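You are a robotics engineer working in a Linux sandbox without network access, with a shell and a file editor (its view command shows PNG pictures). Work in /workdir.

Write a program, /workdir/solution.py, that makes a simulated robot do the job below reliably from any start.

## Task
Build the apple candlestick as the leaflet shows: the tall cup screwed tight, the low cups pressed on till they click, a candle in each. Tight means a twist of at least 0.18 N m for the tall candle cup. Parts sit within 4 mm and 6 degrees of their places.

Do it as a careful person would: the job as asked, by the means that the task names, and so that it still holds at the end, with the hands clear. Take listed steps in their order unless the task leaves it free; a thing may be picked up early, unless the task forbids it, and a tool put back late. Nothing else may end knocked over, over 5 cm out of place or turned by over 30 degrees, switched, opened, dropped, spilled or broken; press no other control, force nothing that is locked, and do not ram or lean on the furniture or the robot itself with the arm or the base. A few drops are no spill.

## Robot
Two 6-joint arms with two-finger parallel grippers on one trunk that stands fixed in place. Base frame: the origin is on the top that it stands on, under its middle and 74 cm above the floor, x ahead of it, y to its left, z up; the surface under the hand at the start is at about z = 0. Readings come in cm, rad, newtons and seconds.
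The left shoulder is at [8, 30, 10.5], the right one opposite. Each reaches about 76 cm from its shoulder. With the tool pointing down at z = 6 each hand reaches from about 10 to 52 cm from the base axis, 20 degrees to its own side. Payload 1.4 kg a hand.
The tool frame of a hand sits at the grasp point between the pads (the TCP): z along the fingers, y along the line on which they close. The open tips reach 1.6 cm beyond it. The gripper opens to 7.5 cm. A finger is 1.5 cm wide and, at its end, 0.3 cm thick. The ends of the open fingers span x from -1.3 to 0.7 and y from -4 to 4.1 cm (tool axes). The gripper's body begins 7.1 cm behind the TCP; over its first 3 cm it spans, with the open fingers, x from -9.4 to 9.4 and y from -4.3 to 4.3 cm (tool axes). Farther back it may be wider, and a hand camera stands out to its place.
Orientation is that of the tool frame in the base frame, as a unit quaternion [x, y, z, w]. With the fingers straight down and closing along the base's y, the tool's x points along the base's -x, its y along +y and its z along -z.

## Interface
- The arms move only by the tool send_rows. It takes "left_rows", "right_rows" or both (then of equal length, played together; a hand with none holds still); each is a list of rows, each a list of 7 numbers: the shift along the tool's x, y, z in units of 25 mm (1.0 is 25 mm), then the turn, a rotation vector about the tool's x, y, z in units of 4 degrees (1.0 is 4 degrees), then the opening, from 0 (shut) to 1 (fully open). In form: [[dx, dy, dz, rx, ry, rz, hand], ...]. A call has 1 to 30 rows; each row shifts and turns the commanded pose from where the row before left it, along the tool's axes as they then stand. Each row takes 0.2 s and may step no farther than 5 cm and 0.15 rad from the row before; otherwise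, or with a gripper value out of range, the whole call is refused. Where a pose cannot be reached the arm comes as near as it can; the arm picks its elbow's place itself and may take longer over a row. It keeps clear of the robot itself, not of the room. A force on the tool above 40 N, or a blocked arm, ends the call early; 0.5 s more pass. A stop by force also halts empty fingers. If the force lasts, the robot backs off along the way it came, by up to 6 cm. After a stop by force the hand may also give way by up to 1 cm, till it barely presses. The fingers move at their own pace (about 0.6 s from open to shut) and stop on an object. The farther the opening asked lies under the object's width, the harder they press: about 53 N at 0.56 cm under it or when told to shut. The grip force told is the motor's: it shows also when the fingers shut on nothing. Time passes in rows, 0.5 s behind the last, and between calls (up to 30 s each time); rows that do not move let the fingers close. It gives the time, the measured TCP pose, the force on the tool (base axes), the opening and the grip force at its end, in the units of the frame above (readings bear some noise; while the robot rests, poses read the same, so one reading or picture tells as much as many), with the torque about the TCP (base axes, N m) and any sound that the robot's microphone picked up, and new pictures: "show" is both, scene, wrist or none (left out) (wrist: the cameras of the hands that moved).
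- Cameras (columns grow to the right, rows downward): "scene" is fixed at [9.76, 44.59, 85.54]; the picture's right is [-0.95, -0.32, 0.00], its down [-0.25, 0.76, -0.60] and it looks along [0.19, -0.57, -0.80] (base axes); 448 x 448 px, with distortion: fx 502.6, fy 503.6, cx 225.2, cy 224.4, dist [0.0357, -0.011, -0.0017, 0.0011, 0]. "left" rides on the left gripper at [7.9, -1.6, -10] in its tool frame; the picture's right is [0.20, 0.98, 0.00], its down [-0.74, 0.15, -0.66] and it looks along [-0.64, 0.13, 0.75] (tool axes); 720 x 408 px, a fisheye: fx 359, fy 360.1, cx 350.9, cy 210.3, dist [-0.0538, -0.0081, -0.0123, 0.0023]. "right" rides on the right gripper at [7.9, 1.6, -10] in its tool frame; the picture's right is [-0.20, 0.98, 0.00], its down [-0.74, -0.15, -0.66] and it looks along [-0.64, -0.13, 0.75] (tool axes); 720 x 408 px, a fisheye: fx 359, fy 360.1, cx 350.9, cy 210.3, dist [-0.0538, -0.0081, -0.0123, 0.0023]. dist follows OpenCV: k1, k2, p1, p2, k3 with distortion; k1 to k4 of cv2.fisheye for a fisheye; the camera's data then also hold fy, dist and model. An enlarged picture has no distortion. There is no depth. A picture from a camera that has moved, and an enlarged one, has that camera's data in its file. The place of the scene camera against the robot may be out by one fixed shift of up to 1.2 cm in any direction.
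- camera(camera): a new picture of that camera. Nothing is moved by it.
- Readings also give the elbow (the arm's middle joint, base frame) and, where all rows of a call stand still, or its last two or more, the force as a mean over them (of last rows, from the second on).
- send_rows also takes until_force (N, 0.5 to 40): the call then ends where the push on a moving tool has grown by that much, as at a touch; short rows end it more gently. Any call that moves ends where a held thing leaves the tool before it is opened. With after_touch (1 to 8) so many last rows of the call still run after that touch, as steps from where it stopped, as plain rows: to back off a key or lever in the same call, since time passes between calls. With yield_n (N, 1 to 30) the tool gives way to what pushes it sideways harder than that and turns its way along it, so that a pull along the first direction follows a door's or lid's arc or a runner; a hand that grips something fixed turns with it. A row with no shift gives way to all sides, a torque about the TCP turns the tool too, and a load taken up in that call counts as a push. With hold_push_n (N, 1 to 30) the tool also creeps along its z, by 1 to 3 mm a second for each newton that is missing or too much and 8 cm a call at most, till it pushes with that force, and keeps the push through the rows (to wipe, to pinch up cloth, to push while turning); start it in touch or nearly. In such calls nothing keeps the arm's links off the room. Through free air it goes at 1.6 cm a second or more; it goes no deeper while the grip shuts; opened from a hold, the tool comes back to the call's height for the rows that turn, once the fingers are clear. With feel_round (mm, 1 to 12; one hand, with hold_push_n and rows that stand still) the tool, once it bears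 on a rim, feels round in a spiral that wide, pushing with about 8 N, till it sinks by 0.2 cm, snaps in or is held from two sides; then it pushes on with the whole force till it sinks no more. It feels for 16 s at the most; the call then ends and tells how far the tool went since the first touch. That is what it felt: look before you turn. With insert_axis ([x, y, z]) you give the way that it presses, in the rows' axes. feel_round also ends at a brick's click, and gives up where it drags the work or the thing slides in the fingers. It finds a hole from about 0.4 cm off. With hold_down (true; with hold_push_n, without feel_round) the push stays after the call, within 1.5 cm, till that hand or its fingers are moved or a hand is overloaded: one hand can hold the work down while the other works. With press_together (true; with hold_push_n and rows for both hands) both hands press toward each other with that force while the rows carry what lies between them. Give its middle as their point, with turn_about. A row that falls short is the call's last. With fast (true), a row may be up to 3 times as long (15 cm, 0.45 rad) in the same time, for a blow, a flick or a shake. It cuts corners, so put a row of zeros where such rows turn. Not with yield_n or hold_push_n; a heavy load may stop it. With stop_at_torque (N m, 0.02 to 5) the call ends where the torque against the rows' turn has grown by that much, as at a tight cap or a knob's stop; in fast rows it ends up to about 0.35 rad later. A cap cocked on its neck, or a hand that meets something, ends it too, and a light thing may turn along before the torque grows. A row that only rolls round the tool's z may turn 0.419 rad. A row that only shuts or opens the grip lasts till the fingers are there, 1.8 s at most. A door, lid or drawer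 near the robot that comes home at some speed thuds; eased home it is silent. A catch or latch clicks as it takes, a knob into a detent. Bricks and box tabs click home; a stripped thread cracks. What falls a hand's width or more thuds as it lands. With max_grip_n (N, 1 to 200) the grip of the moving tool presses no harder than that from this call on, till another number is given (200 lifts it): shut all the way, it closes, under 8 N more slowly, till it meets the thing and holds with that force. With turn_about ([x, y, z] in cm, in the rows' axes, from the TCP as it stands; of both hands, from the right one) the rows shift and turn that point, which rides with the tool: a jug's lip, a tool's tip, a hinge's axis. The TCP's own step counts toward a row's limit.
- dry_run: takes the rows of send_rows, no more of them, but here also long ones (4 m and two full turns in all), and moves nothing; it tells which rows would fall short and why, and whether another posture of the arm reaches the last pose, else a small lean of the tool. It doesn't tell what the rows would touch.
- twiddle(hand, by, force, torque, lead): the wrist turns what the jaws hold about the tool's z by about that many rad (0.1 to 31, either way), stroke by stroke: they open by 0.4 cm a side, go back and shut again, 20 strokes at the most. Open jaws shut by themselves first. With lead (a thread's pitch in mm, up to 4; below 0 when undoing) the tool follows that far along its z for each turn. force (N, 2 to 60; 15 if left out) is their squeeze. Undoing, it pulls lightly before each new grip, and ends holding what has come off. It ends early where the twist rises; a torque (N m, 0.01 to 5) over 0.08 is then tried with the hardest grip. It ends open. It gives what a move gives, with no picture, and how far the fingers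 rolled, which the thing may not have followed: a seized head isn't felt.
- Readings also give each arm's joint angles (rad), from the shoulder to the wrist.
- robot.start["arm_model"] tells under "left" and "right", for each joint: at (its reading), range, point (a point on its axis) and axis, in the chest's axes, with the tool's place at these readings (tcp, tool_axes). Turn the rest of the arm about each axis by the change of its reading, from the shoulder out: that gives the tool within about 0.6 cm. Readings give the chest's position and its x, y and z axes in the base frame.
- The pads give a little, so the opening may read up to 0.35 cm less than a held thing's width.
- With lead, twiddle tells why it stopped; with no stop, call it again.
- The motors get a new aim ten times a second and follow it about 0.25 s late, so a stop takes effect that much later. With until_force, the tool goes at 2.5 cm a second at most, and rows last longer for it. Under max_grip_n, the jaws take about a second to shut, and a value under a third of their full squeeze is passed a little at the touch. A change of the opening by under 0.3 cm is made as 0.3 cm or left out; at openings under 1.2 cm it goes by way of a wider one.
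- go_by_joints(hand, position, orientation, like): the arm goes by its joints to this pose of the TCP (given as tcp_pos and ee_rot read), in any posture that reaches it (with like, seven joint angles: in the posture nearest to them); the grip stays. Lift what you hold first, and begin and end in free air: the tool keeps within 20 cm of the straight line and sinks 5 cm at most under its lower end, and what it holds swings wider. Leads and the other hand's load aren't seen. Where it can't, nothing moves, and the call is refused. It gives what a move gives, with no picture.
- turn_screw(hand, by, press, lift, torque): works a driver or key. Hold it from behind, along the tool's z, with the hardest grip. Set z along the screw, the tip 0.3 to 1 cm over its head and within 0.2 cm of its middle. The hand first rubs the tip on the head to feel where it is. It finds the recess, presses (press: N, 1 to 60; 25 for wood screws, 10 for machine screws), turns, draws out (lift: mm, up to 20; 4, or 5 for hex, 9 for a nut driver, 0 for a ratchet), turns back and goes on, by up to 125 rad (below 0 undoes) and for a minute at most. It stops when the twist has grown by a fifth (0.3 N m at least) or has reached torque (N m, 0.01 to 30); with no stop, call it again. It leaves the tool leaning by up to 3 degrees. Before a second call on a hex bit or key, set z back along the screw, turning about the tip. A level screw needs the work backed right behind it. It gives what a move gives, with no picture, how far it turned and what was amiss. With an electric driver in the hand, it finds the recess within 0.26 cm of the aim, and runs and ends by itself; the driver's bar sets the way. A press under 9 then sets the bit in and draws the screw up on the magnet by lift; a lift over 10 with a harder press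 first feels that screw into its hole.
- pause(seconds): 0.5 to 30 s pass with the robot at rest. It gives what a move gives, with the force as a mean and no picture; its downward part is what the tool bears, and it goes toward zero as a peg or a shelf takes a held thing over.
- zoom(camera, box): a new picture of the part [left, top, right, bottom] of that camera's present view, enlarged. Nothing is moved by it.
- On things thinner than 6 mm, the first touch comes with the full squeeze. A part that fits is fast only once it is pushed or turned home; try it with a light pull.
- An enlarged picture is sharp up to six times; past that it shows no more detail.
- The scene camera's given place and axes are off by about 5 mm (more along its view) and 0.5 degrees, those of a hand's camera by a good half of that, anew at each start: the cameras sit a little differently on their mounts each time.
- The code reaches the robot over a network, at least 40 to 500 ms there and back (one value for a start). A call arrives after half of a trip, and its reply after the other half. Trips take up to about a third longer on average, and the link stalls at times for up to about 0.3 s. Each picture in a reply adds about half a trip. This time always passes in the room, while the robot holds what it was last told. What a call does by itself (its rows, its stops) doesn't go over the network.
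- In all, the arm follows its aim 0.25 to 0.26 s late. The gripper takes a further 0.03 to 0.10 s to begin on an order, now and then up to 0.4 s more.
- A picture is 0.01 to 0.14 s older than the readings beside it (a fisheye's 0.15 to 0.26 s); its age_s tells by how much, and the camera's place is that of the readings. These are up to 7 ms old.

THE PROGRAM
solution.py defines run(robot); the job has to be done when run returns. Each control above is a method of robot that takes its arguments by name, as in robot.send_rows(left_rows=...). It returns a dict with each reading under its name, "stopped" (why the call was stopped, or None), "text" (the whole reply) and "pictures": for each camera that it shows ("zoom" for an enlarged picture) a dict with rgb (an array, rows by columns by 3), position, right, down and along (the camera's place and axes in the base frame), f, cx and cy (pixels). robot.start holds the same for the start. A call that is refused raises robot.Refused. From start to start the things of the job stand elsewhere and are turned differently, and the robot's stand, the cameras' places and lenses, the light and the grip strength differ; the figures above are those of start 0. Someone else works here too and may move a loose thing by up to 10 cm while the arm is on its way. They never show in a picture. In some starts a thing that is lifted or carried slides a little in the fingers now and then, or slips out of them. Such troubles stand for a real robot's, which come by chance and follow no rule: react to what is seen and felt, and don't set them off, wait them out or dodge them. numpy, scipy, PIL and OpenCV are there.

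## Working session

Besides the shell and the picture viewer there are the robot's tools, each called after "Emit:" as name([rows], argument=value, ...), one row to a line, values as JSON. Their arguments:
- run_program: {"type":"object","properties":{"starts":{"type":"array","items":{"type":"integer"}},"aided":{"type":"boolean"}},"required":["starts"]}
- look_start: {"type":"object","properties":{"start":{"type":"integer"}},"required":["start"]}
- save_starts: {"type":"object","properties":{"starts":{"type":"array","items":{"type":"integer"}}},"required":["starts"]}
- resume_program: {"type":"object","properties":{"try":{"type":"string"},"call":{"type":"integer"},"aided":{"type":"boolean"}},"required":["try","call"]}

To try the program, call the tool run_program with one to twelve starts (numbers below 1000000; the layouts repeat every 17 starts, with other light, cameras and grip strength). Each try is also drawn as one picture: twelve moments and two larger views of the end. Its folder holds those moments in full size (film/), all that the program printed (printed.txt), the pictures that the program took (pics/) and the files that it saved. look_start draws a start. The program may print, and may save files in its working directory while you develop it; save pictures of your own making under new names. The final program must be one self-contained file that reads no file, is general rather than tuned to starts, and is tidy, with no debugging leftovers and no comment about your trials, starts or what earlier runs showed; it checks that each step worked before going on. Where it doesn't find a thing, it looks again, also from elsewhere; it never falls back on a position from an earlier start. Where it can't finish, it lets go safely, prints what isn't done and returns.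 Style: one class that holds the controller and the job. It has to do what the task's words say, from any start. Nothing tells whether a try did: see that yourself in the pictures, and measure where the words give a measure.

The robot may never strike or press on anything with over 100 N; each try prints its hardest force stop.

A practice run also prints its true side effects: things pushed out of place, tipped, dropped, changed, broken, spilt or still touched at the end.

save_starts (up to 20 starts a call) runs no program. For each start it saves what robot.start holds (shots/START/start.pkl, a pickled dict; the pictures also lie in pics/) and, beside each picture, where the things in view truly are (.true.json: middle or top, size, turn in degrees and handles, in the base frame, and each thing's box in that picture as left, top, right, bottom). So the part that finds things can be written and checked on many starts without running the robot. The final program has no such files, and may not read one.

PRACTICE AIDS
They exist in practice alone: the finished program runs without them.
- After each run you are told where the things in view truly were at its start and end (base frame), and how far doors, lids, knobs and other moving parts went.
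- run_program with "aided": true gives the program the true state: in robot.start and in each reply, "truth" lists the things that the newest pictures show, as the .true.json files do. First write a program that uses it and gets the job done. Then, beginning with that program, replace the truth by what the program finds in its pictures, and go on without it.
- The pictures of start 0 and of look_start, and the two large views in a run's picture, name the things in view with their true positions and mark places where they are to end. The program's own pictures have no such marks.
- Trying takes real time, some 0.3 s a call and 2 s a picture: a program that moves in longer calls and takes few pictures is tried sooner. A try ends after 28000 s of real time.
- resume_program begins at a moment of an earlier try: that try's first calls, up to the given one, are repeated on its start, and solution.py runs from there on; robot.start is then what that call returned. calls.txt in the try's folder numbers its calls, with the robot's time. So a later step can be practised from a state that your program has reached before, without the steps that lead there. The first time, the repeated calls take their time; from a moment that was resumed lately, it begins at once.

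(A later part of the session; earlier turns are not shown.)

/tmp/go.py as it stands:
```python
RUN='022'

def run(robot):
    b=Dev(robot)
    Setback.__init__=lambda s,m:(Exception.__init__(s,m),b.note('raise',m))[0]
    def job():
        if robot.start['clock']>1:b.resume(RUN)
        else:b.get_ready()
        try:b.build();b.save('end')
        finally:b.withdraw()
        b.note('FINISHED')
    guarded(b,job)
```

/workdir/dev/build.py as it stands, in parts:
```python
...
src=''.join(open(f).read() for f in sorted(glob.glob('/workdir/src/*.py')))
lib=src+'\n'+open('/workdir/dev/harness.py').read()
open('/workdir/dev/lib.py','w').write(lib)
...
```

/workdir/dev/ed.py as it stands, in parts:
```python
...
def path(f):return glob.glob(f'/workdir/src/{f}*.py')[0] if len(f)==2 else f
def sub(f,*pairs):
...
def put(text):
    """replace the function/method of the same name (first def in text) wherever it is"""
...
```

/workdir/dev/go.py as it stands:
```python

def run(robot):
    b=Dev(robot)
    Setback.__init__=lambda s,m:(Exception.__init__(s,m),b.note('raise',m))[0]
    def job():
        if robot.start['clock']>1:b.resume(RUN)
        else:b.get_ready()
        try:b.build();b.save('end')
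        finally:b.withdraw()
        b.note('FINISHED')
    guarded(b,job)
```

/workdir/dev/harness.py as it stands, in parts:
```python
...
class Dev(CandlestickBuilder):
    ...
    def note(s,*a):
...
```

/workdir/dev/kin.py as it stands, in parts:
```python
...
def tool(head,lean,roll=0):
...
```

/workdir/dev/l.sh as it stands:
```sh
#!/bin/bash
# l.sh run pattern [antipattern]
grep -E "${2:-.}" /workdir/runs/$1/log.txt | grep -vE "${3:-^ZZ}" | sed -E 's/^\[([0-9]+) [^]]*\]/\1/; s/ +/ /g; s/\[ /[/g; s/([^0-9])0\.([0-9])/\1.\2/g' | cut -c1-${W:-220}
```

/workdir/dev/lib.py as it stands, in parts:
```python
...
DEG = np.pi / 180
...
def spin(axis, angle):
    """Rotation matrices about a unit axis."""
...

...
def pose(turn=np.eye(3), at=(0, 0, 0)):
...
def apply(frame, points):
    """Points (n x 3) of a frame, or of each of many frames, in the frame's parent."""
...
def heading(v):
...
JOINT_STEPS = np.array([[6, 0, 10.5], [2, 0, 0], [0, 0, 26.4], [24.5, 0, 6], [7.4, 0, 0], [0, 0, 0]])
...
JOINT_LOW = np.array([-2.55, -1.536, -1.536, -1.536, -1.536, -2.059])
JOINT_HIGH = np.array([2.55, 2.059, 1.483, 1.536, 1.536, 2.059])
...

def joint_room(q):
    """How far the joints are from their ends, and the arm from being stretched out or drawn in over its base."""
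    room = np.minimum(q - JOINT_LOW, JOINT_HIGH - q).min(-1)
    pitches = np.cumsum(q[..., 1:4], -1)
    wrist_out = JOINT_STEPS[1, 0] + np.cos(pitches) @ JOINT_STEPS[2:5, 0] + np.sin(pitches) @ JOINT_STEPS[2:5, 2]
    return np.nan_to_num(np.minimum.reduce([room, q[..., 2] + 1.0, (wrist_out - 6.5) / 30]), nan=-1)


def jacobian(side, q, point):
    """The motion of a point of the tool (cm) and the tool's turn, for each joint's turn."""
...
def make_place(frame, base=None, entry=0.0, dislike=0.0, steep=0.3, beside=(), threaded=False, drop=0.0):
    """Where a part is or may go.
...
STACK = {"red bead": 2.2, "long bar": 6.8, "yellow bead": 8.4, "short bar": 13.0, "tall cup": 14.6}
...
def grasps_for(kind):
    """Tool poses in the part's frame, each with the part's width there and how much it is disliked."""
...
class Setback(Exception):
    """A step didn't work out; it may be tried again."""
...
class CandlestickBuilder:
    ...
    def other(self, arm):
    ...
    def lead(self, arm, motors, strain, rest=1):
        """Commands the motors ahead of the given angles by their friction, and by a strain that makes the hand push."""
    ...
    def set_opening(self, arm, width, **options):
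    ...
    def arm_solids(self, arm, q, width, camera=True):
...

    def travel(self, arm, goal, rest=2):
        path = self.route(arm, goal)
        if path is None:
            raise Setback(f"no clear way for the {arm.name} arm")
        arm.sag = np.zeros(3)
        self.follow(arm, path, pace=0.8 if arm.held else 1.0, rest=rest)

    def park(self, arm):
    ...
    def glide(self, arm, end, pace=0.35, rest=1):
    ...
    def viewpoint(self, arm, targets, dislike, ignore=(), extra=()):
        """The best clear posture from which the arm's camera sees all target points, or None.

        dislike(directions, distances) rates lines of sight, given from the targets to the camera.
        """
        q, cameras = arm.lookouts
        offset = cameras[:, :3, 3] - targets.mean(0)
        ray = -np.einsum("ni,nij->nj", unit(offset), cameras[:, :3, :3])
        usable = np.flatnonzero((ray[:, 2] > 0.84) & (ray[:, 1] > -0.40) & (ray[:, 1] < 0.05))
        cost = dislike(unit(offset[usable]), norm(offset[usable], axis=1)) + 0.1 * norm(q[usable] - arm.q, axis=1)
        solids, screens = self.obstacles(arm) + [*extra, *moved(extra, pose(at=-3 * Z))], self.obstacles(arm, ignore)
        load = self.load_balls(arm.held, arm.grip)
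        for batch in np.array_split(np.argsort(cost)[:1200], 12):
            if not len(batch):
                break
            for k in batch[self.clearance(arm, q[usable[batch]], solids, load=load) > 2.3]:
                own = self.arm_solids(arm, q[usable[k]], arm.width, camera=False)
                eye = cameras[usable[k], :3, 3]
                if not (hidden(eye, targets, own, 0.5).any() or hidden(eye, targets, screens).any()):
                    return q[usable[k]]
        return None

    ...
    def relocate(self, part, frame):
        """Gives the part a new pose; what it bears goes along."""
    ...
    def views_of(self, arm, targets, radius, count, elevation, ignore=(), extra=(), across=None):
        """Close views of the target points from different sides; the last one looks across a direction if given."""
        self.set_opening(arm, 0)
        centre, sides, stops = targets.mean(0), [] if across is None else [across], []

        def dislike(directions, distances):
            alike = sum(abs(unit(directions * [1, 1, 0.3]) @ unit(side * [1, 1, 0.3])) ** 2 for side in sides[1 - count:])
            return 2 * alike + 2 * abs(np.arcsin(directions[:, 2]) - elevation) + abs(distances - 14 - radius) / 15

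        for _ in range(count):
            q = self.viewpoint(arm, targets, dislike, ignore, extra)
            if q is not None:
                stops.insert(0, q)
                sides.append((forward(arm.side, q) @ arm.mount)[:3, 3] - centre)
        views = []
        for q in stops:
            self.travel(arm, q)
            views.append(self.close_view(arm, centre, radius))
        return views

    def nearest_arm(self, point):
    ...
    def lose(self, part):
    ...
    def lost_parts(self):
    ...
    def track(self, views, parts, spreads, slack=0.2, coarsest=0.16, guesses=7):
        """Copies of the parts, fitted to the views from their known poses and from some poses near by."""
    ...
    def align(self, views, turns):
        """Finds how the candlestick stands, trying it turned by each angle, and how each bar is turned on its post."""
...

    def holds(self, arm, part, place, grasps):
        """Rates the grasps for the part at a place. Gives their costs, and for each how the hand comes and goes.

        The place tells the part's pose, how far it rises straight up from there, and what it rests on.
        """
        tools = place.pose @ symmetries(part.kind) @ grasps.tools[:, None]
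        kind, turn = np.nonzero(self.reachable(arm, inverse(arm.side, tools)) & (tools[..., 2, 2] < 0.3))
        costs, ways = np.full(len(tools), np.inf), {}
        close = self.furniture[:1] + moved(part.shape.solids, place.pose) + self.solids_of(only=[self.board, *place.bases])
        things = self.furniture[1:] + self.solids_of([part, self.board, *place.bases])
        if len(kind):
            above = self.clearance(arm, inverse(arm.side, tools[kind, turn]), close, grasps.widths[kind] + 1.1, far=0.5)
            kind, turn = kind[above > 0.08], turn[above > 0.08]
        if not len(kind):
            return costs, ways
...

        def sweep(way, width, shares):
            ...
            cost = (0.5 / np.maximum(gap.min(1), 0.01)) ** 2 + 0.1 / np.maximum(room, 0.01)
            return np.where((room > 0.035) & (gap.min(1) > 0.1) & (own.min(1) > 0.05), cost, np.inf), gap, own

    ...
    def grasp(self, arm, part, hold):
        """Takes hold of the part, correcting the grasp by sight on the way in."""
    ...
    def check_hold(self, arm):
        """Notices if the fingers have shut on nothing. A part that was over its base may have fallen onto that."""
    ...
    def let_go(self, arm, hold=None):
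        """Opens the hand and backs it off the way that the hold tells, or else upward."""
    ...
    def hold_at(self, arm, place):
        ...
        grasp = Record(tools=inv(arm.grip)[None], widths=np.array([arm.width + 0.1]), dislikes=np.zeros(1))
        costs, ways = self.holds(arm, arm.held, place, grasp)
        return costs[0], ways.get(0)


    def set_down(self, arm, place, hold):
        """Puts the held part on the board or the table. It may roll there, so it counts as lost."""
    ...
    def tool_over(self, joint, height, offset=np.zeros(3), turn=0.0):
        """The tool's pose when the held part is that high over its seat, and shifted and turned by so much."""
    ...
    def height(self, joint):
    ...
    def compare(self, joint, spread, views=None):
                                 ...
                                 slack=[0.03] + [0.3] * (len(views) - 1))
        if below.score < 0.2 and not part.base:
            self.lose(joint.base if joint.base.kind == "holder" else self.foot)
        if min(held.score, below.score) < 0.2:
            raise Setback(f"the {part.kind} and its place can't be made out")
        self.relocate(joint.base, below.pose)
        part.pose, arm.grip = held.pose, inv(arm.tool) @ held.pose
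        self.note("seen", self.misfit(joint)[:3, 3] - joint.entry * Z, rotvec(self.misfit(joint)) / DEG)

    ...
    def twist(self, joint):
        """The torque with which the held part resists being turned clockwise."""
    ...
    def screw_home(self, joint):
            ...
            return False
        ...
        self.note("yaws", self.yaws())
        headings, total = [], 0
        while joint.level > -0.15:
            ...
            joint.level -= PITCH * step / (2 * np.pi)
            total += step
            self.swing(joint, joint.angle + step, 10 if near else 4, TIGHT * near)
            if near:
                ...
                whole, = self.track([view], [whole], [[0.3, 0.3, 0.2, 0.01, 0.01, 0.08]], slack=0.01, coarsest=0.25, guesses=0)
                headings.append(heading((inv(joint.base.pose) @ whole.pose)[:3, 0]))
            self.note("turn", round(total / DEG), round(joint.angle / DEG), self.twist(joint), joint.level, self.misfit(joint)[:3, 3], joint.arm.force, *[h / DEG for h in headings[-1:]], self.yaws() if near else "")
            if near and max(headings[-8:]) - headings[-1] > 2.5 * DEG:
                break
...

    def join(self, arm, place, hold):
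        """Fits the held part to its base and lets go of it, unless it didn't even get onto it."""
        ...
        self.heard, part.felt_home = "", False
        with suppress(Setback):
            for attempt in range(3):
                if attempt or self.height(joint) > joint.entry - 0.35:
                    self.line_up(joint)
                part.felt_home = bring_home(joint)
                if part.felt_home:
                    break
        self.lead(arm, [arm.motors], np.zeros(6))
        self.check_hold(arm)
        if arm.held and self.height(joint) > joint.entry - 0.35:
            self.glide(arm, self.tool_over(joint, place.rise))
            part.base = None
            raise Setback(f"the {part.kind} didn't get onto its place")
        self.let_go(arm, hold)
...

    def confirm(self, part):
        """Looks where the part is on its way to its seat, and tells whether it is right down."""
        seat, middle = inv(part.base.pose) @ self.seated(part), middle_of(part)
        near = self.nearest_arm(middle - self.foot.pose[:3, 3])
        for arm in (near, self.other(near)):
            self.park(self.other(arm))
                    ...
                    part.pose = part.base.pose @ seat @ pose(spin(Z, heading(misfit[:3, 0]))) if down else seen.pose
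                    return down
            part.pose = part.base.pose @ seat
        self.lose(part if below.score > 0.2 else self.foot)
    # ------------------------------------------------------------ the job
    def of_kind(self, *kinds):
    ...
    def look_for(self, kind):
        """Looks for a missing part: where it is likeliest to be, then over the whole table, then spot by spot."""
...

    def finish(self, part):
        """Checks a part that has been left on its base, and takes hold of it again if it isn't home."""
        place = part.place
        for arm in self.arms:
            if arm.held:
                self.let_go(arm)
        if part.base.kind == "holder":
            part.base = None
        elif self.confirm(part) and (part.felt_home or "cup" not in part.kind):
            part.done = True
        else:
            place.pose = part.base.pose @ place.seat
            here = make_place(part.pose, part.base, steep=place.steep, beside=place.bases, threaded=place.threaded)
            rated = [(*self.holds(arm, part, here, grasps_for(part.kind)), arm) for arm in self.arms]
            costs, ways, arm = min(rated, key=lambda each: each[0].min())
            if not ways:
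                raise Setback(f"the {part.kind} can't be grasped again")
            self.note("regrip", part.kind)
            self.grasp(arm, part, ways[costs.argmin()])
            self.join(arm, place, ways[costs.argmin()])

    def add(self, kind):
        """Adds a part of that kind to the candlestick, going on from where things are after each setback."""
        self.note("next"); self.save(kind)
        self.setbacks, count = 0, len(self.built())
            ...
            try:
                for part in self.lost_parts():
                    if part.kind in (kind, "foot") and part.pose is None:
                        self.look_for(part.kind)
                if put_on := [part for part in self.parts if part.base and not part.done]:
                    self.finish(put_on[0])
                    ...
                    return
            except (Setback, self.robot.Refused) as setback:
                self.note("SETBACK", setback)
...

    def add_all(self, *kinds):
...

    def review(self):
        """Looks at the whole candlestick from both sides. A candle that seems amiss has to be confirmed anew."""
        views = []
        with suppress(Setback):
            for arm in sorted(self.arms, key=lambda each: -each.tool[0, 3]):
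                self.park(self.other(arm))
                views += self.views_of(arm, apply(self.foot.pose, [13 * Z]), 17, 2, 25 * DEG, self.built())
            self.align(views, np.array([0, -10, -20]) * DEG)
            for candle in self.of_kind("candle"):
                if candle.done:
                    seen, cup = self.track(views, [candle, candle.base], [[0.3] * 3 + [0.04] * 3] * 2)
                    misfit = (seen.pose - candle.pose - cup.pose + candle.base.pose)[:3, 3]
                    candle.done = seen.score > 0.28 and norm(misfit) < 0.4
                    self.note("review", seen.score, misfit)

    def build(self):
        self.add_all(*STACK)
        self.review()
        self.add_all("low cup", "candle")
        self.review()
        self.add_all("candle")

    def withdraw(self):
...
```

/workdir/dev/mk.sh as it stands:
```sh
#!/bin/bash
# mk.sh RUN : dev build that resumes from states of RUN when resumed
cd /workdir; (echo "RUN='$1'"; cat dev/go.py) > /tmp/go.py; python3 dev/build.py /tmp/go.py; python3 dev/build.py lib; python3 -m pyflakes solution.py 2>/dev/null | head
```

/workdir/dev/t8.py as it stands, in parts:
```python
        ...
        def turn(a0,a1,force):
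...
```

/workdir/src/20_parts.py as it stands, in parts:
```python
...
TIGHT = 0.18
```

```bash
cd /workdir; cat src/55_finding.py; cat dev/ed.py | head -40; python3 dev/ed.py make_part make_place combined copy_of
```

```text
    # ------------------------------------------------------------ finding the parts

    def solids_of(self, ignore=(), only=None):
        """The known parts as solids."""
        return [solid for part in (self.parts if only is None else only)
                if part and part.pose is not None and not any(part is each for each in ignore)
                for solid in moved(part.shape.solids, part.pose)]

    def borne_by(self, base):
        return [part for part in self.parts if part.base is base]

    def built(self):
        return [self.foot] + [part for part in self.parts if part.done]

    def best_views(self, part, views, count):
        """Those views that show the part large, unhidden and from different sides."""
        points = apply(part.pose, part.shape.skin[::len(part.shape.skin) // 8])
        screens, middle = self.solids_of([part, *part.members]), middle_of(part)
        offsets = np.array([view.pose[:3, 3] - middle for view in views])
        worth = np.array([view.f * ((sample(view.valid, project(view, points[None])[0])[0] > 0)
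                                    & ~hidden(view.pose[:3, 3], points + 0.5 * Z, view.robot + screens)).mean() ** 2
                          for view in views]) / norm(offsets, axis=1)
        chosen = []
        while len(chosen) < count and worth.max() > 0:
            chosen.append(worth.argmax())
            worth *= np.minimum(0.3 + angle_between(offsets, offsets[chosen[-1]]), 1)
            worth[chosen] = 0
        return [views[k] for k in chosen]

    def best_fit(self, starts, views, ignore=()):
        """Fits a resting part from each of many poses, narrowing down to the best that neither floats nor sinks."""
        screens = self.solids_of(ignore)
        for steps, keep, shown in (([0.25, 0.16], 6, views[:3]), ([0.16, 0.1, 0.06, 0.04], 1, views)):
            for part in starts:
                level = 0.01 if part.kind in ("board", "foot") else 0.4
                fit(shown, [part], [[1, 1, 1, level, level, 0.4]], steps, screens, slack=0.1)
                part.score *= ramp(np.sort(part.scores * part.counts)[-2:][0], 4, 20)
                if level > 0.01:
                    gap = distance(apply(part.pose, part.shape.skin), screens + self.furniture).min()
                    part.score *= ramp(abs(gap), 1.4, 0.35)
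            starts = sorted(starts, key=lambda part: (0.25 - part.score) * part.counts.sum())[:keep]
        return starts[0]

    def search(self, kinds, views, count):
        """The best fits for parts of these kinds, which share a colour, where no known part is."""
        free = distance(np.dstack([GRID, np.full(GRID.shape[:2], 2.0)]), self.furniture, far=2.0) > 1.5
        for part in self.parts:
            if part.pose is not None and part.shape.colour == SHAPES[kinds[0]].colour:
                free &= norm(GRID - middle_of(part)[:2], axis=-1) > 2.8
        votes = colour_votes(views, self.solids_of([part for part in self.parts if part.kind != "candle"]))
        found = []
        for frame in likely_poses(kinds[0], votes, free, count + 2):
            guess = make_part(kinds[0], frame)
            shown = self.best_views(guess, views, 7)
            if len(shown) > 1:
                found.append(self.best_fit(variants(guess, kinds), shown))
        self.note("search", [(p.kind, middle_of(p), p.score) for p in found])
        return sorted(found, key=lambda part: -part.score)

    def find_missing(self, views):
        """Gives a pose to each part that has none and shows in the views."""
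        for family in SEARCH_ORDER:
            missing = [part for part in self.parts if part.kind in family and part.pose is None]
            kinds = [kind for kind in family if any(part.kind == kind for part in missing)]
            for found in self.search(kinds, views, len(missing)) if missing else []:
                taken = any(part.pose is not None and part.kind in family
                            and norm(middle_of(part) - middle_of(found)) < 2.4 for part in self.parts)
                vacant = [part for part in missing if part.kind == found.kind and part.pose is None]
                if vacant and not taken and found.score > 0.3:
                    if found.kind == "foot":
                        self.place_foot(found.pose, views)
                    else:
                        vacant[0].pose = found.pose
            if self.board.pose is None:
                break

    def place_foot(self, frame, views):
        """Notes where the foot stands. The first time that gives the table's level; later its load goes along."""
        if self.foot.last_pose is None:
            on_board = (abs((inv(self.board.pose) @ frame)[:2, 3]) < self.board.shape.corners.max(0)[:2]).all()
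            self.foot.pose, self.level = frame, frame[2, 3] - BOARD_TOP * on_board
            self.furniture[:1] = moved(STAND[:1], pose(at=self.level * Z))
            self.board.pose[2, 3] = self.level
        else:
            self.foot.pose = self.foot.last_pose
            self.relocate(self.foot, pose(self.foot.pose[:3, :3], frame[:3, 3]))
            self.align(self.best_views(combined(self.built()), views, 4), np.arange(0, 360, 10) * DEG)

    def leaflet_solid(self):
        """The room that the leaflet takes up, from the landmarks on its face."""
        marks = self.landmarks
        marks = marks[(marks[:, 2] > 3.5) & (marks[:, 2] < 28) & (marks[:, 0] > 35) & (marks[:, 0] < 80)]
        face = np.zeros(len(marks), bool)
        for a, b, c in marks[self.random.integers(len(marks), size=(200, 3))] if len(marks) else []:
            normal = unit(np.cross(b - a, c - a))
            if 0.2 < abs(normal[2]) < 0.8:
                face = max(face, abs((marks - a) @ normal) < 0.4, key=np.sum)
        if face.sum() < 30:
            return []
        centre = marks[face].mean(0)
        normal = np.linalg.svd(marks[face] - centre, full_matrices=False)[2][2]
        across = unit(np.cross(Z, normal))
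        rising = np.cross(normal, across) / np.cross(normal, across)[2]
        low, high = np.percentile((marks[face] - centre) @ across, [0.5, 99.5])
        corners = np.array([centre + side * across + (height - centre[2]) * rising
                            for side in (min(high - 41.5, low - 1), max(low + 41.5, high + 1)) for height in (-1, 27)])
        return [convex(np.vstack([corners, corners * [1, 1, 0]]))]

import glob,re
def path(f):return glob.glob(f'/workdir/src/{f}*.py')[0] if len(f)==2 else f
def sub(f,*pairs):
    f=path(f);s=open(f).read()
    for a,b in zip(pairs[::2],pairs[1::2]):
        assert a in s,a
        s=s.replace(a,b)
    open(f,'w').write(s)
def put(text):
    """replace the function/method of the same name (first def in text) wherever it is"""
    text=text.strip('\n')+'\n';ind,name=re.match(r'( *)def (\w+)',text).groups()
    for f in glob.glob('/workdir/src/*.py'):
        s=open(f).read();m=re.search(rf'^{ind}def {name}\(.*\n(?:\n*{ind} .*\n)*',s,re.M)
        if m:return open(f,'w').write(s[:m.start()]+text+s[m.end():])
    raise KeyError(name)
if __name__=='__main__':
    import sys
    for name in sys.argv[1:]:
        for f in glob.glob('/workdir/src/*.py'):
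            m=re.search(rf'^( *)def {name}\(.*\n(?:\n*\1 .*\n)*',open(f).read(),re.M)
            if m:print(m.group(0))
def make_part(kind, frame):
    """A part. `place` is where it is being taken, `base` what it has been brought over or put on."""
    return Record(kind=kind, shape=SHAPES[kind], pose=frame, last_pose=None, members=[],
                  place=None, base=None, tries=0, felt_home=False, done=False)

def make_place(frame, base=None, entry=0.0, dislike=0.0, steep=0.3, beside=(), threaded=False, drop=0.0):
    """Where a part is or may go.

    It meets its base, if it has one, at `entry` above that pose. It is let go at `drop` above it.
    `steep` tells how much the hand should come from above; `beside` are parts that it must come close to.
    """
    return Record(pose=shifted(frame, drop * Z), base=base, bases=[base, *beside], drop=drop, entry=entry - drop,
                  seat=inv(base.pose) @ shifted(frame, drop * Z) if base else None, dislike=dislike, steep=steep,
                  rise=entry - drop + 1.5 if base else 3.0, threaded=threaded)

def combined(members):
    """Several parts as one rigid part, in the frame of the first."""
    outline, solids = [], []
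    for part in members:
        frame = inv(members[0].pose) @ part.pose
        outline += [(colour, points @ frame[:3, :3].T + np.outer([1, 0, 0, 0], frame[:3, 3]))
                    for colour, points in part.shape.outline]
        solids += moved(part.shape.solids, frame)
    return Record(**{**vars(members[0]), "shape": make_shape(outline, solids), "members": members})

def copy_of(part, frame):
    return Record(**{**vars(part), "pose": frame})
```

```bash
cd /workdir; grep -c "raise.*isn't where" runs/0[12]*/log.txt | grep -v ":0"; cat src/25_fitting.py | sed -n 60,117p
```

```text
runs/013_start8/log.txt:1
runs/022_start17/log.txt:1
runs/022_start19/log.txt:1
runs/022_start20/log.txt:1
runs/022_start22/log.txt:2
runs/022_start23/log.txt:30
runs/022_start26/log.txt:1
runs/025_start28/log.txt:1
runs/025_start33/log.txt:1
    peak = np.clip(0.5 * (after - before) / np.maximum(2 * here - before - after, 1e-6), -0.5, 0.5)
    lens = projection_slope((points - view.pose[:3, 3]) @ view.pose[:3, :3]) @ view.pose[:3, :3].T
    push = np.einsum("ni,nij->nj", normal, lens) * view.f / stride
    return Record(strength=strength * favour, offset=OFFSETS[3:-3] + peak, push=push,
                  slope=np.c_[push, np.cross(points - middle_of(part), push)])


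def fit(views, parts, spreads, steps, screens=(), slack=0.2, nudge=0.0):
    """Moves the parts till their outlines lie on the edges in the views, searching from coarse to fine steps.

    A spread tells how far a part may be off its present pose: three shifts and three turns. Each view may
    itself be shifted by its slack. The search begins off the present poses by the nudge, in spreads.
    Sets each part's scores (the share of its outline that each view confirms), its counts (of outline
    points in each view) and its score over all views.
    """
    size = 6 * len(parts)
    give = np.r_[np.ravel(spreads), np.repeat(np.broadcast_to(slack, len(views)), 3)]
    views = [Record(**vars(view)) for view in views]

    def move_all(change):
        for part, move in zip(parts, change[:size].reshape(-1, 6)):
            middle = middle_of(part)
            part.pose = pose(rot(move[3:]), middle + move[:3]) @ shifted(part.pose, -middle)
        for view, move in zip(views, change[size:].reshape(-1, 3)):
            view.pose = shifted(view.pose, move)

    total = np.r_[nudge * give[:size], np.zeros(3 * len(views))]
    move_all(total)
    for step in steps:
        found, slopes = {}, []
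        for (i, part), (j, view) in product(enumerate(parts), enumerate(views)):
            others = [solid for each in parts if each is not part for solid in moved(each.shape.solids, each.pose)]
            if evidence := edge_evidence(view, part, others + list(screens), step):
                found[i, j] = evidence
                slopes.append(np.zeros((len(evidence.push), len(give))))
                slopes[-1][:, 6 * i:6 * i + 6] = evidence.slope
                slopes[-1][:, size + 3 * j:size + 3 * j + 3] = -evidence.push
        for part in parts:
            part.scores, part.counts, part.score = np.zeros(len(views)), np.zeros(len(views)), 0.0
        if not found:
            break
        slope, change = np.vstack(slopes), np.zeros(len(give))
        strength, offset = (np.vstack([getattr(each, name) for each in found.values()]) for name in ("strength", "offset"))
        for width in (3.5, 2.8, 2.2, 1.7, 1.3, 1.1):
            match = strength * np.exp(-0.5 * ((offset - (slope @ change)[:, None]) / width) ** 2)
            match /= (match.sum(1, keepdims=True) + 0.4) * (2 * width) ** 2
            hold = (slope.T * match.sum(1)) @ slope + np.diag(give ** -2.0)
            change = np.linalg.solve(hold, slope.T @ (match * offset).sum(1) - total / give ** 2)
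        total += change
        move_all(change)
        for ((i, j), evidence), slope in zip(found.items(), slopes):
            miss = evidence.offset - (slope @ change)[:, None]
            parts[i].scores[j] = (np.minimum(evidence.strength, 1) * np.exp(-(miss / 1.6) ** 4)).max(1).mean()
            parts[i].counts[j] = len(miss)
            parts[i].score = parts[i].scores @ parts[i].counts / parts[i].counts.sum()
    return Record(views=views, surprise=((total / give) ** 2).sum())
```

```bash
cd /workdir; for r in 022_start17 022_start19 022_start20 022_start26 025_start28; do echo == $r; grep -B3 "raise.*isn't where" runs/$r/log.txt | sed -E 's/ +/ /g' | cut -c1-170; done
```

```text
== 022_start17
[174 544s 724r] inspect yellow bead [0.77 0.76] [ 0.07 -0.1 0.04] tilt 1.00
[174 544s 726r] plan yellow bead right cost 1.26 from [22.49 7.08 3.7 ] lean 36.00 to [36.97 -3.73 9.5 ]
[180 566s 742r] track (yellow bead 0.07 [0.07] [149] [0.12 0.06 0.68] [-0.16 -0.08 0.01])
[180 566s 742r] raise the yellow bead isn't where it was
== 022_start19
[813 2209s 2992r] TEXT stopped in row 13 (right hand): the held thing left the tool; the commanded pose is now the measured one
[813 2209s 2992r] raise the right arm stopped short: stopped in row 13 (right hand): the held thing left the tool; the commanded pose is now the measured one
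[813 2209s 2992r] SETBACK the right arm stopped short: stopped in row 13 (right hand): the held thing left the tool; the commanded pose is now the measured one
[815 2212s 2994r] raise the low cup isn't where it was
== 022_start20
[58 166s 305r] next
[58 166s 305r] SAVED red bead
[64 214s 358r] inspect red bead [0.05 0.08] [-0.04 0.39 0.29] tilt 129.68
[64 214s 358r] raise the red bead isn't where it was
== 022_start26
[899 2560s 3457r] SAVED candle
[899 2560s 3464r] plan candle right cost 1.26 from [ 43.88 -24.98 5.73] lean 42.00 to [34.33 0.15 10.62]
[903 2582s 3478r] track (candle 0.25 [0.25] [63] [ 0.12 0.19 -0.48] [-2.95 -1.2 0.09])
[903 2582s 3478r] raise the candle isn't where it was
== 025_start28
[327 1016s 1271r] confirm tall cup 0.06 0.52 [-0.14 0.1 -0.11] [ 1.02 -2.49 0.31]
[334 1042s 1290r] track (tall cup 0.07 [0.05 0.1 ] [191 190] [-0.34 -0.21 0.28] [-1.98 -1.77 0.18]) (foot 0.62 [0.62 0.6 ] [289 214] [0.17 0.04 0.06] [-0.48 -0.13 -0.11])
[334 1042s 1290r] confirm tall cup 0.07 0.62 [-0.57 0.08 0.21] [-2.22 0.14 0.28]
[334 1042s 1290r] raise the tall cup isn't where it was
```

```bash
cd /workdir; W=150 dev/l.sh 025_start28 "raise|TEXT|REFUS|regrip|gripped|plan|inspect|seen|bear|search|set down|grip " | awk '$1>=255 && $1<=470' | head -40
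```

```text
265 seen [-.02 .16 1.29] [1.45 -1.25 .81]
271 seen [.04 .01 .54] [.06 -.45 .16]
273 bear 2 0 [.21 -.06 -1.23] [-.67 -1.17 .01] [.2 -.1 .4]
274 bear 2 0 [.04 -.13 -1.38] [.08 .02 .27] [.2 .2 -.1]
275 bear 3 .12 [.04 -.13 -2.46] [-.81 -1.53 .4 ] [.6 -.1 -1.2]
276 bear 0 .00 [.09 -.04 -2.7 ] [-.41 -.36 .17] [.5 1.1 -1. ]
293 inspect tall cup [.87 .75] [-.04 -.03 .39] tilt 51.96
293 plan tall cup left cost 4.30 from [22.95 -12.39 2.46] lean 70.00 to [38.83 11.3 15.36] 3.20 2.70
303 gripped 2.64 2.70
315 seen [-.23 .25 .67] [1.86 1.87 -9.66]
315 raise the left arm can't go straight there
317 raise the left arm can't go straight there
318 TEXT heard: thud
334 raise the tall cup isn't where it was
349 search ((tall cup [29.19 -6.17 2.71] .71))
356 inspect tall cup [.79 .77] [0. .04 .04] tilt 77.11
356 plan tall cup left cost 8.61 from [29.19 -6.13 2.75] lean 95.00 to [38.88 11.37 15.35] 3.20 2.70
367 gripped 2.64 2.70
380 seen [.07 -.23 .4 ] [-1.83 1.49 1.21]
384 seen [.05 -.11 .34] [-1.63 .67 .39]
386 bear 2 0 [.04 .1 -.25] [.31 .07 .09] [-.8 .9 4. ]
387 bear 2.50 .12 [-.02 .04 -.73] [-.62 .22 .04] [-4.8 4. 3.8]
389 seen [-.04 .06 -.62] [-.43 -.28 .29]
401 grip -.10
411 grip -.10
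421 grip -.10
431 grip -.10
441 grip -.10
451 grip -.10
461 grip -.10
```

```bash
cd /workdir; cp -r src src_025; cat > dev/e30.py <<'E'
import sys;sys.path.insert(0,'/workdir/dev')
from ed import *
put('''
def joint_room(q):
    """How far the joints are from their ends, and the arm from the postures in which it loses a freedom."""
    room = np.minimum(q - JOINT_LOW, JOINT_HIGH - q).min(-1)
    pitches = np.cumsum(q[..., 1:4], -1)
    wrist_out = JOINT_STEPS[1, 0] + np.cos(pitches) @ JOINT_STEPS[2:5, 0] + np.sin(pitches) @ JOINT_STEPS[2:5, 2]
    rooms = [room, q[..., 2] + 1.0, 1.42 - abs(q[..., 4]), (wrist_out - 6.5) / 30]
    return np.nan_to_num(np.minimum.reduce(rooms), nan=-1)
''')
sub('65','def holds(self, arm, part, place, grasps):','def holds(self, arm, part, place, grasps, slack=0.0):',
 """how far it rises straight up from there, and what it rests on.
""","""how far it rises straight up from there, and what it rests on.
        The fingers may seem to cut into these by the slack.
""",
 "kind, turn = kind[above > 0.08], turn[above > 0.08]","kind, turn = kind[above > 0.08 - slack], turn[above > 0.08 - slack]",
 "(own.min(1) > 0.05)","(own.min(1) > 0.05 - slack)")
sub('70',"costs, ways = self.holds(arm, arm.held, place, grasp)","costs, ways = self.holds(arm, arm.held, place, grasp, slack=min(0.25 + 0.1 * arm.held.tries, 1.0))",
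 "        return costs[0], ways.get(0)\n\n\n","        return costs[0], ways.get(0)\n\n")
sub('62','''        self.set_opening(arm, 0)
        centre, sides''','''        centre, sides''',
'''            self.travel(arm, q)
            views.append''','''            self.travel(arm, q)
            self.set_opening(arm, 0)
            views.append''')
sub('60',"own = self.arm_solids(arm, q[usable[k]], arm.width, camera=False)","own = self.arm_solids(arm, q[usable[k]], arm.width if arm.held else 0, camera=False)",
'''    def travel(self, arm, goal, rest=2):
''','''    def travel(self, arm, goal, rest=2):
        if not arm.held and arm.opening == 0 and arm.width > 0.7:
            self.set_opening(arm, arm.width + 1.3)
''')
sub('75','''        if below.score < 0.2 and not part.base:
            self.lose(joint.base if joint.base.kind == "holder" else self.foot)
''','''        if below.score < 0.2 and not part.base and joint.base.kind != "holder":
            self.lose(self.foot)
''',
'''        self.relocate(joint.base, below.pose)
''','''        if "bar" not in part.kind:
            joint.seat = joint.seat @ pose(spin(Z, heading((inv(below.pose) @ joint.base.pose)[:3, 0])))
        self.relocate(joint.base, below.pose)
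''',
'''        self.lead(arm, [arm.motors], np.zeros(6))
        self.check_hold(arm)
        if arm.held and self.height(joint) > joint.entry - 0.35:
            self.glide(arm, self.tool_over(joint, place.rise))
            part.base = None
''','''        with suppress(Setback):
            self.lead(arm, [arm.motors], np.zeros(6))
        self.check_hold(arm)
        if arm.held and self.height(joint) > joint.entry - 0.35:
            part.base = None
            self.glide(arm, self.tool_over(joint, place.rise))
''',
"headings, total = [], 0","headings, twists = [], []\n        self.note(\"\"); total = 0",
"            total += step\n","            self.note(\"\"); total += step\n",
'''                headings.append(heading((inv(joint.base.pose) @ whole.pose)[:3, 0]))
''','''                headings.append(heading((inv(joint.base.pose) @ whole.pose)[:3, 0]))
                twists.append(self.twist(joint))
''',
"if near and max(headings[-8:]) - headings[-1] > 2.5 * DEG:","if near and max(headings[-8:]) - headings[-1] > (2.5 if max(twists[-3:]) > 1.2 * TIGHT else 7) * DEG:")
E
python3 dev/e30.py; grep -n "TIGHT" src/20_parts.py; cat dev/build.py; python3 dev/ed.py variants likely_poses colour_votes
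```

```text
147:TIGHT = 0.18
"""build.py [devfile]: src/* (+ dev/harness.py + devfile) -> solution.py ; always writes dev/lib.py (src + harness)"""
import sys,glob,re
src=''.join(open(f).read() for f in sorted(glob.glob('/workdir/src/*.py')))
lib=src+'\n'+open('/workdir/dev/harness.py').read()
open('/workdir/dev/lib.py','w').write(lib)
if len(sys.argv)>1 and sys.argv[1]=='lib': pass
elif len(sys.argv)>1: open('/workdir/solution.py','w').write(lib+'\n'+open(sys.argv[1]).read())
else:
    out=''.join(l for l in src.splitlines(True) if not l.strip().startswith('self.note('))
    compile(out,'s','exec');open('/workdir/solution.py','w').write(out.rstrip()+'\n')
def variants(guess, kinds):
    """Parts of these kinds at the guess's place, turned in all the ways that its colours can't tell apart."""
    turn = guess.pose[:3, :3]
    turns = {"board": [turn], "foot": spin(Z, np.arange(0, 90, 15) * DEG),
             "bar": turn @ spin(X, np.arange(0, 360, 45) * DEG),
             "candle": turn @ spin(Y, [0] if turn[2, 2] > 0.5 else [0, np.pi])}.get(guess.kind.split()[-1], ALL_TURNS)
    return [make_part(kind, pose(turn, middle_of(guess) - turn @ SHAPES[kind].middle)) for kind in kinds for turn in turns]

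def likely_poses(kind, votes, free, count):
    """The poses, on the free cells, at which the colours speak most for a part of that kind."""
    levels = (-BOARD_TOP,) if kind == "board" else (0, BOARD_TOP)
    shape, tried = SHAPES[kind], []
    best, which = np.zeros(GRID.shape[:2]), np.zeros(GRID.shape[:2], int)
    for (rest, headings, likelihood, present, absent), level in product(signs_of(kind), levels):
        for turn in spin(Z, np.arange(headings) * 2 * np.pi / headings) @ rest:
            low = (shape.corners @ turn[2]).min() + (0.85 if kind == "tall cup" else 0)
            frame = pose(turn, [*-(turn @ shape.middle)[:2], level - low])
            score = likelihood
            for colour, points in present:
                score = score * sum(votes(colour, point) for point in apply(frame, points)) / len(points)
            if len(absent):
                score = score * (1 - sum(votes(shape.colour, point) for point in apply(frame, absent)) / len(absent)) ** 2
            which[score > best] = len(tried)
            best = np.maximum(best, score)
            tried.append(frame)
    found, best = [], best * free
    least = max(0.02, 0.15 * best.max())
    while len(found) < count and best.max() > least:
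        cell = np.unravel_index(best.argmax(), best.shape)
        found.append(shifted(tried[which[cell]], [*GRID[cell], 0]))
        best[norm(GRID - GRID[cell], axis=-1) < 2.8] = 0
    return found

def colour_votes(views, screens):
    """A function that tells, over the table at some height, what share of the views see a colour there."""
    layers = []
    for view in views:
        rows, columns = view.valid.shape
        pixels = np.stack(np.meshgrid(np.arange(4, columns, 8), np.arange(4, rows, 8)), -1)
        rays = np.c_[(pixels.reshape(-1, 2) - view.centre) / view.f, np.ones(pixels.size // 2)]
        clear = ~hidden(view.pose[:3, 3], apply(view.pose, 80 * rays), view.robot + screens).reshape(pixels.shape[:2])
        layers.append(np.dstack([view.rgb, cv2.resize(clear.astype(np.uint8), (columns, rows)) & view.valid]))

    @lru_cache(2)
    def colours_at(height):
        plane = np.array([[0, CELL, GRID[0, 0, 0]], [CELL, 0, GRID[0, 0, 1]], [0, 0, height], Z])
        return [cv2.warpPerspective(layer, np.array([[view.f, 0, view.centre[0]], [0, view.f, view.centre[1]], Z])
                                    @ inv(view.pose)[:3] @ plane, GRID.shape[1::-1],
                                    flags=cv2.WARP_INVERSE_MAP | cv2.INTER_LINEAR) for view, layer in zip(views, layers)]

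    @lru_cache(None)
    def votes(colour, height):
        seen = colours_at(height)
        total = sum(likeness(layer[..., :3], colour) * layer[..., 3] for layer in seen)
        return np.pad(total / (sum(layer[..., 3] for layer in seen) + 0.7), 160).astype(np.float32)

    def at_offset(colour, offset):
        row, column = np.round(offset[:2] / CELL).astype(int) + 160
        return votes(colour, round(offset[2] / 0.4) * 0.4)[row:row + GRID.shape[0], column:column + GRID.shape[1]]

    return at_offset
```

```bash
cd /workdir; cat > dev/e31.py <<'E'
import sys;sys.path.insert(0,'/workdir/dev')
from ed import *
put('''
    def finish(self, part):
        """Checks a part that has been left on its base, and takes hold of it again if it isn't home."""
        place = part.place
        for arm in self.arms:
            if arm.held:
                self.let_go(arm)
        if place.threaded or not part.felt_home:
            self.review()
        if part.base.kind == "holder":
            part.base = None
        elif self.confirm(part) and (part.felt_home or "cup" not in part.kind):
            part.done = True
        else:
            place.pose = part.base.pose @ place.seat
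            here = make_place(part.pose, part.base, steep=place.steep, beside=place.bases, threaded=place.threaded)
            rated = [(*self.holds(arm, part, here, grasps_for(part.kind)), arm) for arm in self.arms]
            costs, ways, arm = min(rated, key=lambda each: each[0].min() + self.random.uniform(0, 0.5 * self.setbacks))
            if not ways:
                raise Setback(f"the {part.kind} can't be grasped again")
            self.note("regrip", part.kind)
            self.grasp(arm, part, ways[costs.argmin()])
            self.join(arm, place, ways[costs.argmin()])
''')
put('''
    def review(self):
        """Looks at the whole candlestick from both sides. A candle that seems amiss has to be confirmed anew."""
        views = []
        for arm in sorted(self.arms, key=lambda each: -each.tool[0, 3]):
            self.park(self.other(arm))
            views += self.views_of(arm, apply(self.foot.pose, [13 * Z]), 17, 2, 25 * DEG, self.parts)
        if not views:
            raise Setback("the candlestick can't be looked at")
        self.align(views, np.array([0, -10, -20]) * DEG)
        for candle in self.of_kind("candle"):
            if candle.done:
                seen, cup = self.track(views, [candle, candle.base], [[0.3] * 3 + [0.04] * 3] * 2)
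                misfit = (seen.pose - candle.pose - cup.pose + candle.base.pose)[:3, 3]
                candle.done = seen.score > 0.28 and norm(misfit) < 0.4
                self.note("review", seen.score, misfit)
''')
put('''
    def build(self):
        self.add_all(*STACK, "low cup", "candle")
        with suppress(Setback):
            self.review()
        self.add_all("candle")
''')
sub('80',"except (Setback, self.robot.Refused) as setback:","except (Setback, self.robot.Refused, np.linalg.LinAlgError) as setback:")
sub('75',"""        near = self.nearest_arm(middle - self.foot.pose[:3, 3])
""","""        near, missing = self.nearest_arm(middle - self.foot.pose[:3, 3]), self.foot
""","""                    return down
""","""                    return down
                missing = part if below.score > 0.2 else missing
""","self.lose(part if below.score > 0.2 else self.foot)","self.lose(missing)")
E
python3 dev/e31.py; dev/mk.sh 025; grep -h "review" runs/025_start{22,24,27,28,30}/log.txt | sed -E 's/^\[[^]]*\] review//; s/ +/ /g' | tr '\n' ';' | cut -c1-900
```

```text
 0.59 [-0.02 0.03 0.16]; 0.34 [-0.02 0.04 -0.15]; 0.53 [-0.02 0.08 0.11]; 0.62 [-0.03 0.02 0.01]; 0.74 [0.03 0.16 0.07]; 0.53 [0. 0. 0.13]; 0.58 [-0.08 -0.2 -0.12]; 0.66 [0. 0.05 0.12]; 0.61 [-0.1 -0.04 0.16]; 0.53 [ 0.01 -0. -0.2 ]; 0.69 [-0.03 0.05 0.05]; 0.45 [-0.01 0.02 -0.12]; 0.65 [0.04 0.08 0.05]; 0.59 [-0.04 -0.01 -0. ]; 0.69 [-0.04 -0.02 -0.01]; 0.55 [-0.04 -0.01 0.06]; 0.63 [0. 0.03 0.08]; 0.61 [0.05 0.02 0.11]; 0.71 [-0. -0.06 0.05]; 0.75 [-0.04 -0.03 -0.01]; 0.60 [ 0.05 -0. 0. ]; 0.55 [0.04 0.01 0.1 ]; 0.68 [0. 0.01 0.12]; 0.74 [ 0.04 -0.06 0.04]; 0.80 [0.07 0.02 0.05];
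```

Emit:
resume_program(try="025_start23", call=936)

```text
start 23: the program ran to its end; ended at 3548 s after 578 calls; force stops 0; side effects: none; picture: runs/026_start23/film.png
truly, at the start (base frame, cm): candlestick foot middle [34.0, 6.5, 9.1], turned 85.0 degrees; red apple bead middle [14.7, 22.1, 2.3], turned -104.0 degrees; long candle arm middle [45.5, 29.7, 2.5], turned 89.0 degrees; yellow apple bead middle [27.9, 44.0, 2.7], turned -178.0 degrees; short candle arm middle [37.5, 27.0, 2.5], turned -90.0 degrees; short candle middle [38.5, -7.0, 6.2], turned -90.0 degrees; short candle middle [38.5, -12.5, 6.2], turned -90.0 degrees; short candle middle [38.5, -18.0, 6.2], turned -90.0 degrees; short candle middle [44.5, -9.7, 6.2], turned -90.0 degrees; short candle middle [44.5, -15.2, 6.2], turned -90.0 degrees; tall candle cup middle [31.6, -12.6, 2.9], turned -75.0 degrees; low candle cup middle [33.0, -4.5, 2.9], turned -90.0 degrees; low candle cup middle [44.7, -4.5, 2.9], turned -177.0 degrees; low candle cup middle [52.2, -17.4, 1.7], turned 2.0 degrees; low candle cup middle [25.1, -26.7, 1.8], turned 177.0 degrees; candlestick work board middle [36.0, 7.0, 1.5], turned -90.0 degrees
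truly, at the end (base frame, cm): candlestick foot middle [34.3, 6.3, 9.1], turned 81.0 degrees; red apple bead middle [34.2, 6.4, 5.7], turned 164.0 degrees; long candle arm middle [34.3, 6.3, 9.2], turned -100.0 degrees; yellow apple bead middle [34.3, 6.3, 11.9], turned 89.0 degrees; short candle arm middle [34.3, 6.3, 15.4], turned -10.0 degrees; short candle middle [32.7, -2.4, 16.0], turned -104.0 degrees; short candle middle [35.7, 15.0, 16.0], turned -135.0 degrees; short candle middle [28.2, 7.3, 22.2], turned -135.0 degrees; short candle middle [40.3, 5.2, 22.2], turned -10.0 degrees; short candle middle [34.3, 6.4, 23.9], turned -92.0 degrees; tall candle cup middle [34.3, 6.3, 18.3], turned -125.0 degrees; low candle cup middle [32.7, -2.4, 11.3], turned -68.0 degrees; low candle cup middle [35.8, 15.0, 11.3], turned -103.0 degrees; low candle cup middle [28.2, 7.3, 17.5], turned -143.0 degrees; low candle cup middle [40.4, 5.2, 17.5], turned -17.0 degrees; candlestick work board middle [36.0, 7.0, 1.5], turned -90.0 degrees
truly, parts that move: left sixth garden window turns from 0 (shut) to 70 (open) degrees: 0 at the start, 0 to 0 on the way, 0 at the end
```

```bash
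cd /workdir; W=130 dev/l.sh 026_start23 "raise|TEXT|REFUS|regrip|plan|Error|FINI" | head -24
```

```text
944 plan low cup left cost 18.19 from [32.23 -4.15 2.97] lean 45.00 to [32. -1.96 9.47] .90 2.70
996 TEXT heard: snap
1014 plan candle right cost 7.58 from [43.97 -14.76 6.22] lean 36.00 to [16. 11. .02] 3.20 2.00
1038 plan candle right cost 7.57 from [43.92 -9.23 6.25] lean 36.00 to [16. 11. .02] 3.20 2.00
1048 raise no clear way for the right arm
1050 raise no clear way for the right arm
1052 raise no clear way for the right arm
1092 plan candle right cost 7.87 from [43.94 -14.67 6.17] lean 36.00 to [16. 11. .02] 3.20 2.00
1103 raise no clear way for the right arm
1105 raise no clear way for the right arm
1107 raise no clear way for the right arm
1122 plan candle right cost 7.98 from [38.03 -17.67 6.28] lean 36.00 to [16. 11. .02] 3.20 2.00
1132 raise no clear way for the right arm
1134 raise no clear way for the right arm
1136 raise no clear way for the right arm
1178 plan low cup right cost 24.20 from [51.58 -16.65 1.5 ] lean 110.00 to [16. -4.14 2.18] .90 3.70
1213 plan low cup right cost 8.43 from [16.02 -2.56 1.97] lean 100.00 to [27.44 7.53 15.83] 3.20 2.70
1251 TEXT heard: snap
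1264 plan candle left cost 1.25 from [28.11 -10.49 6.44] lean 48.00 to [39.61 5.55 17.03] 3.20 2.00
1316 plan candle right cost 1.34 from [16.23 11.13 5.57] lean 54.00 to [33.55 6.52 19.03] 3.20 2.00
1359 plan candle left cost 1.45 from [37.93 -12.14 6.27] lean 48.00 to [34.69 15.34 11.19] 3.20 2.00
1412 plan candle right cost 1.22 from [37.85 -6.63 6.28] lean 42.00 to [31.96 -2.05 11.05] 3.20 2.00
1456 plan candle right cost 1.36 from [37.96 -17.53 6.26] lean 48.00 to [27.39 7.63 17.17] 3.20 2.00
1514 FINISHED
```

```bash
cd /workdir; python3 - <<'E'
import sys;sys.path.insert(0,'/workdir/dev')
from ed import *
sub('80','''                for part in self.lost_parts():
                    if part.kind in (kind, "foot") and part.pose is None:
                        self.look_for(part.kind)
''','''                while lost := self.lost_parts():
                    self.look_for(lost[0].kind)
''')
E
dev/mk.sh 027
```

```text
(no output)
```

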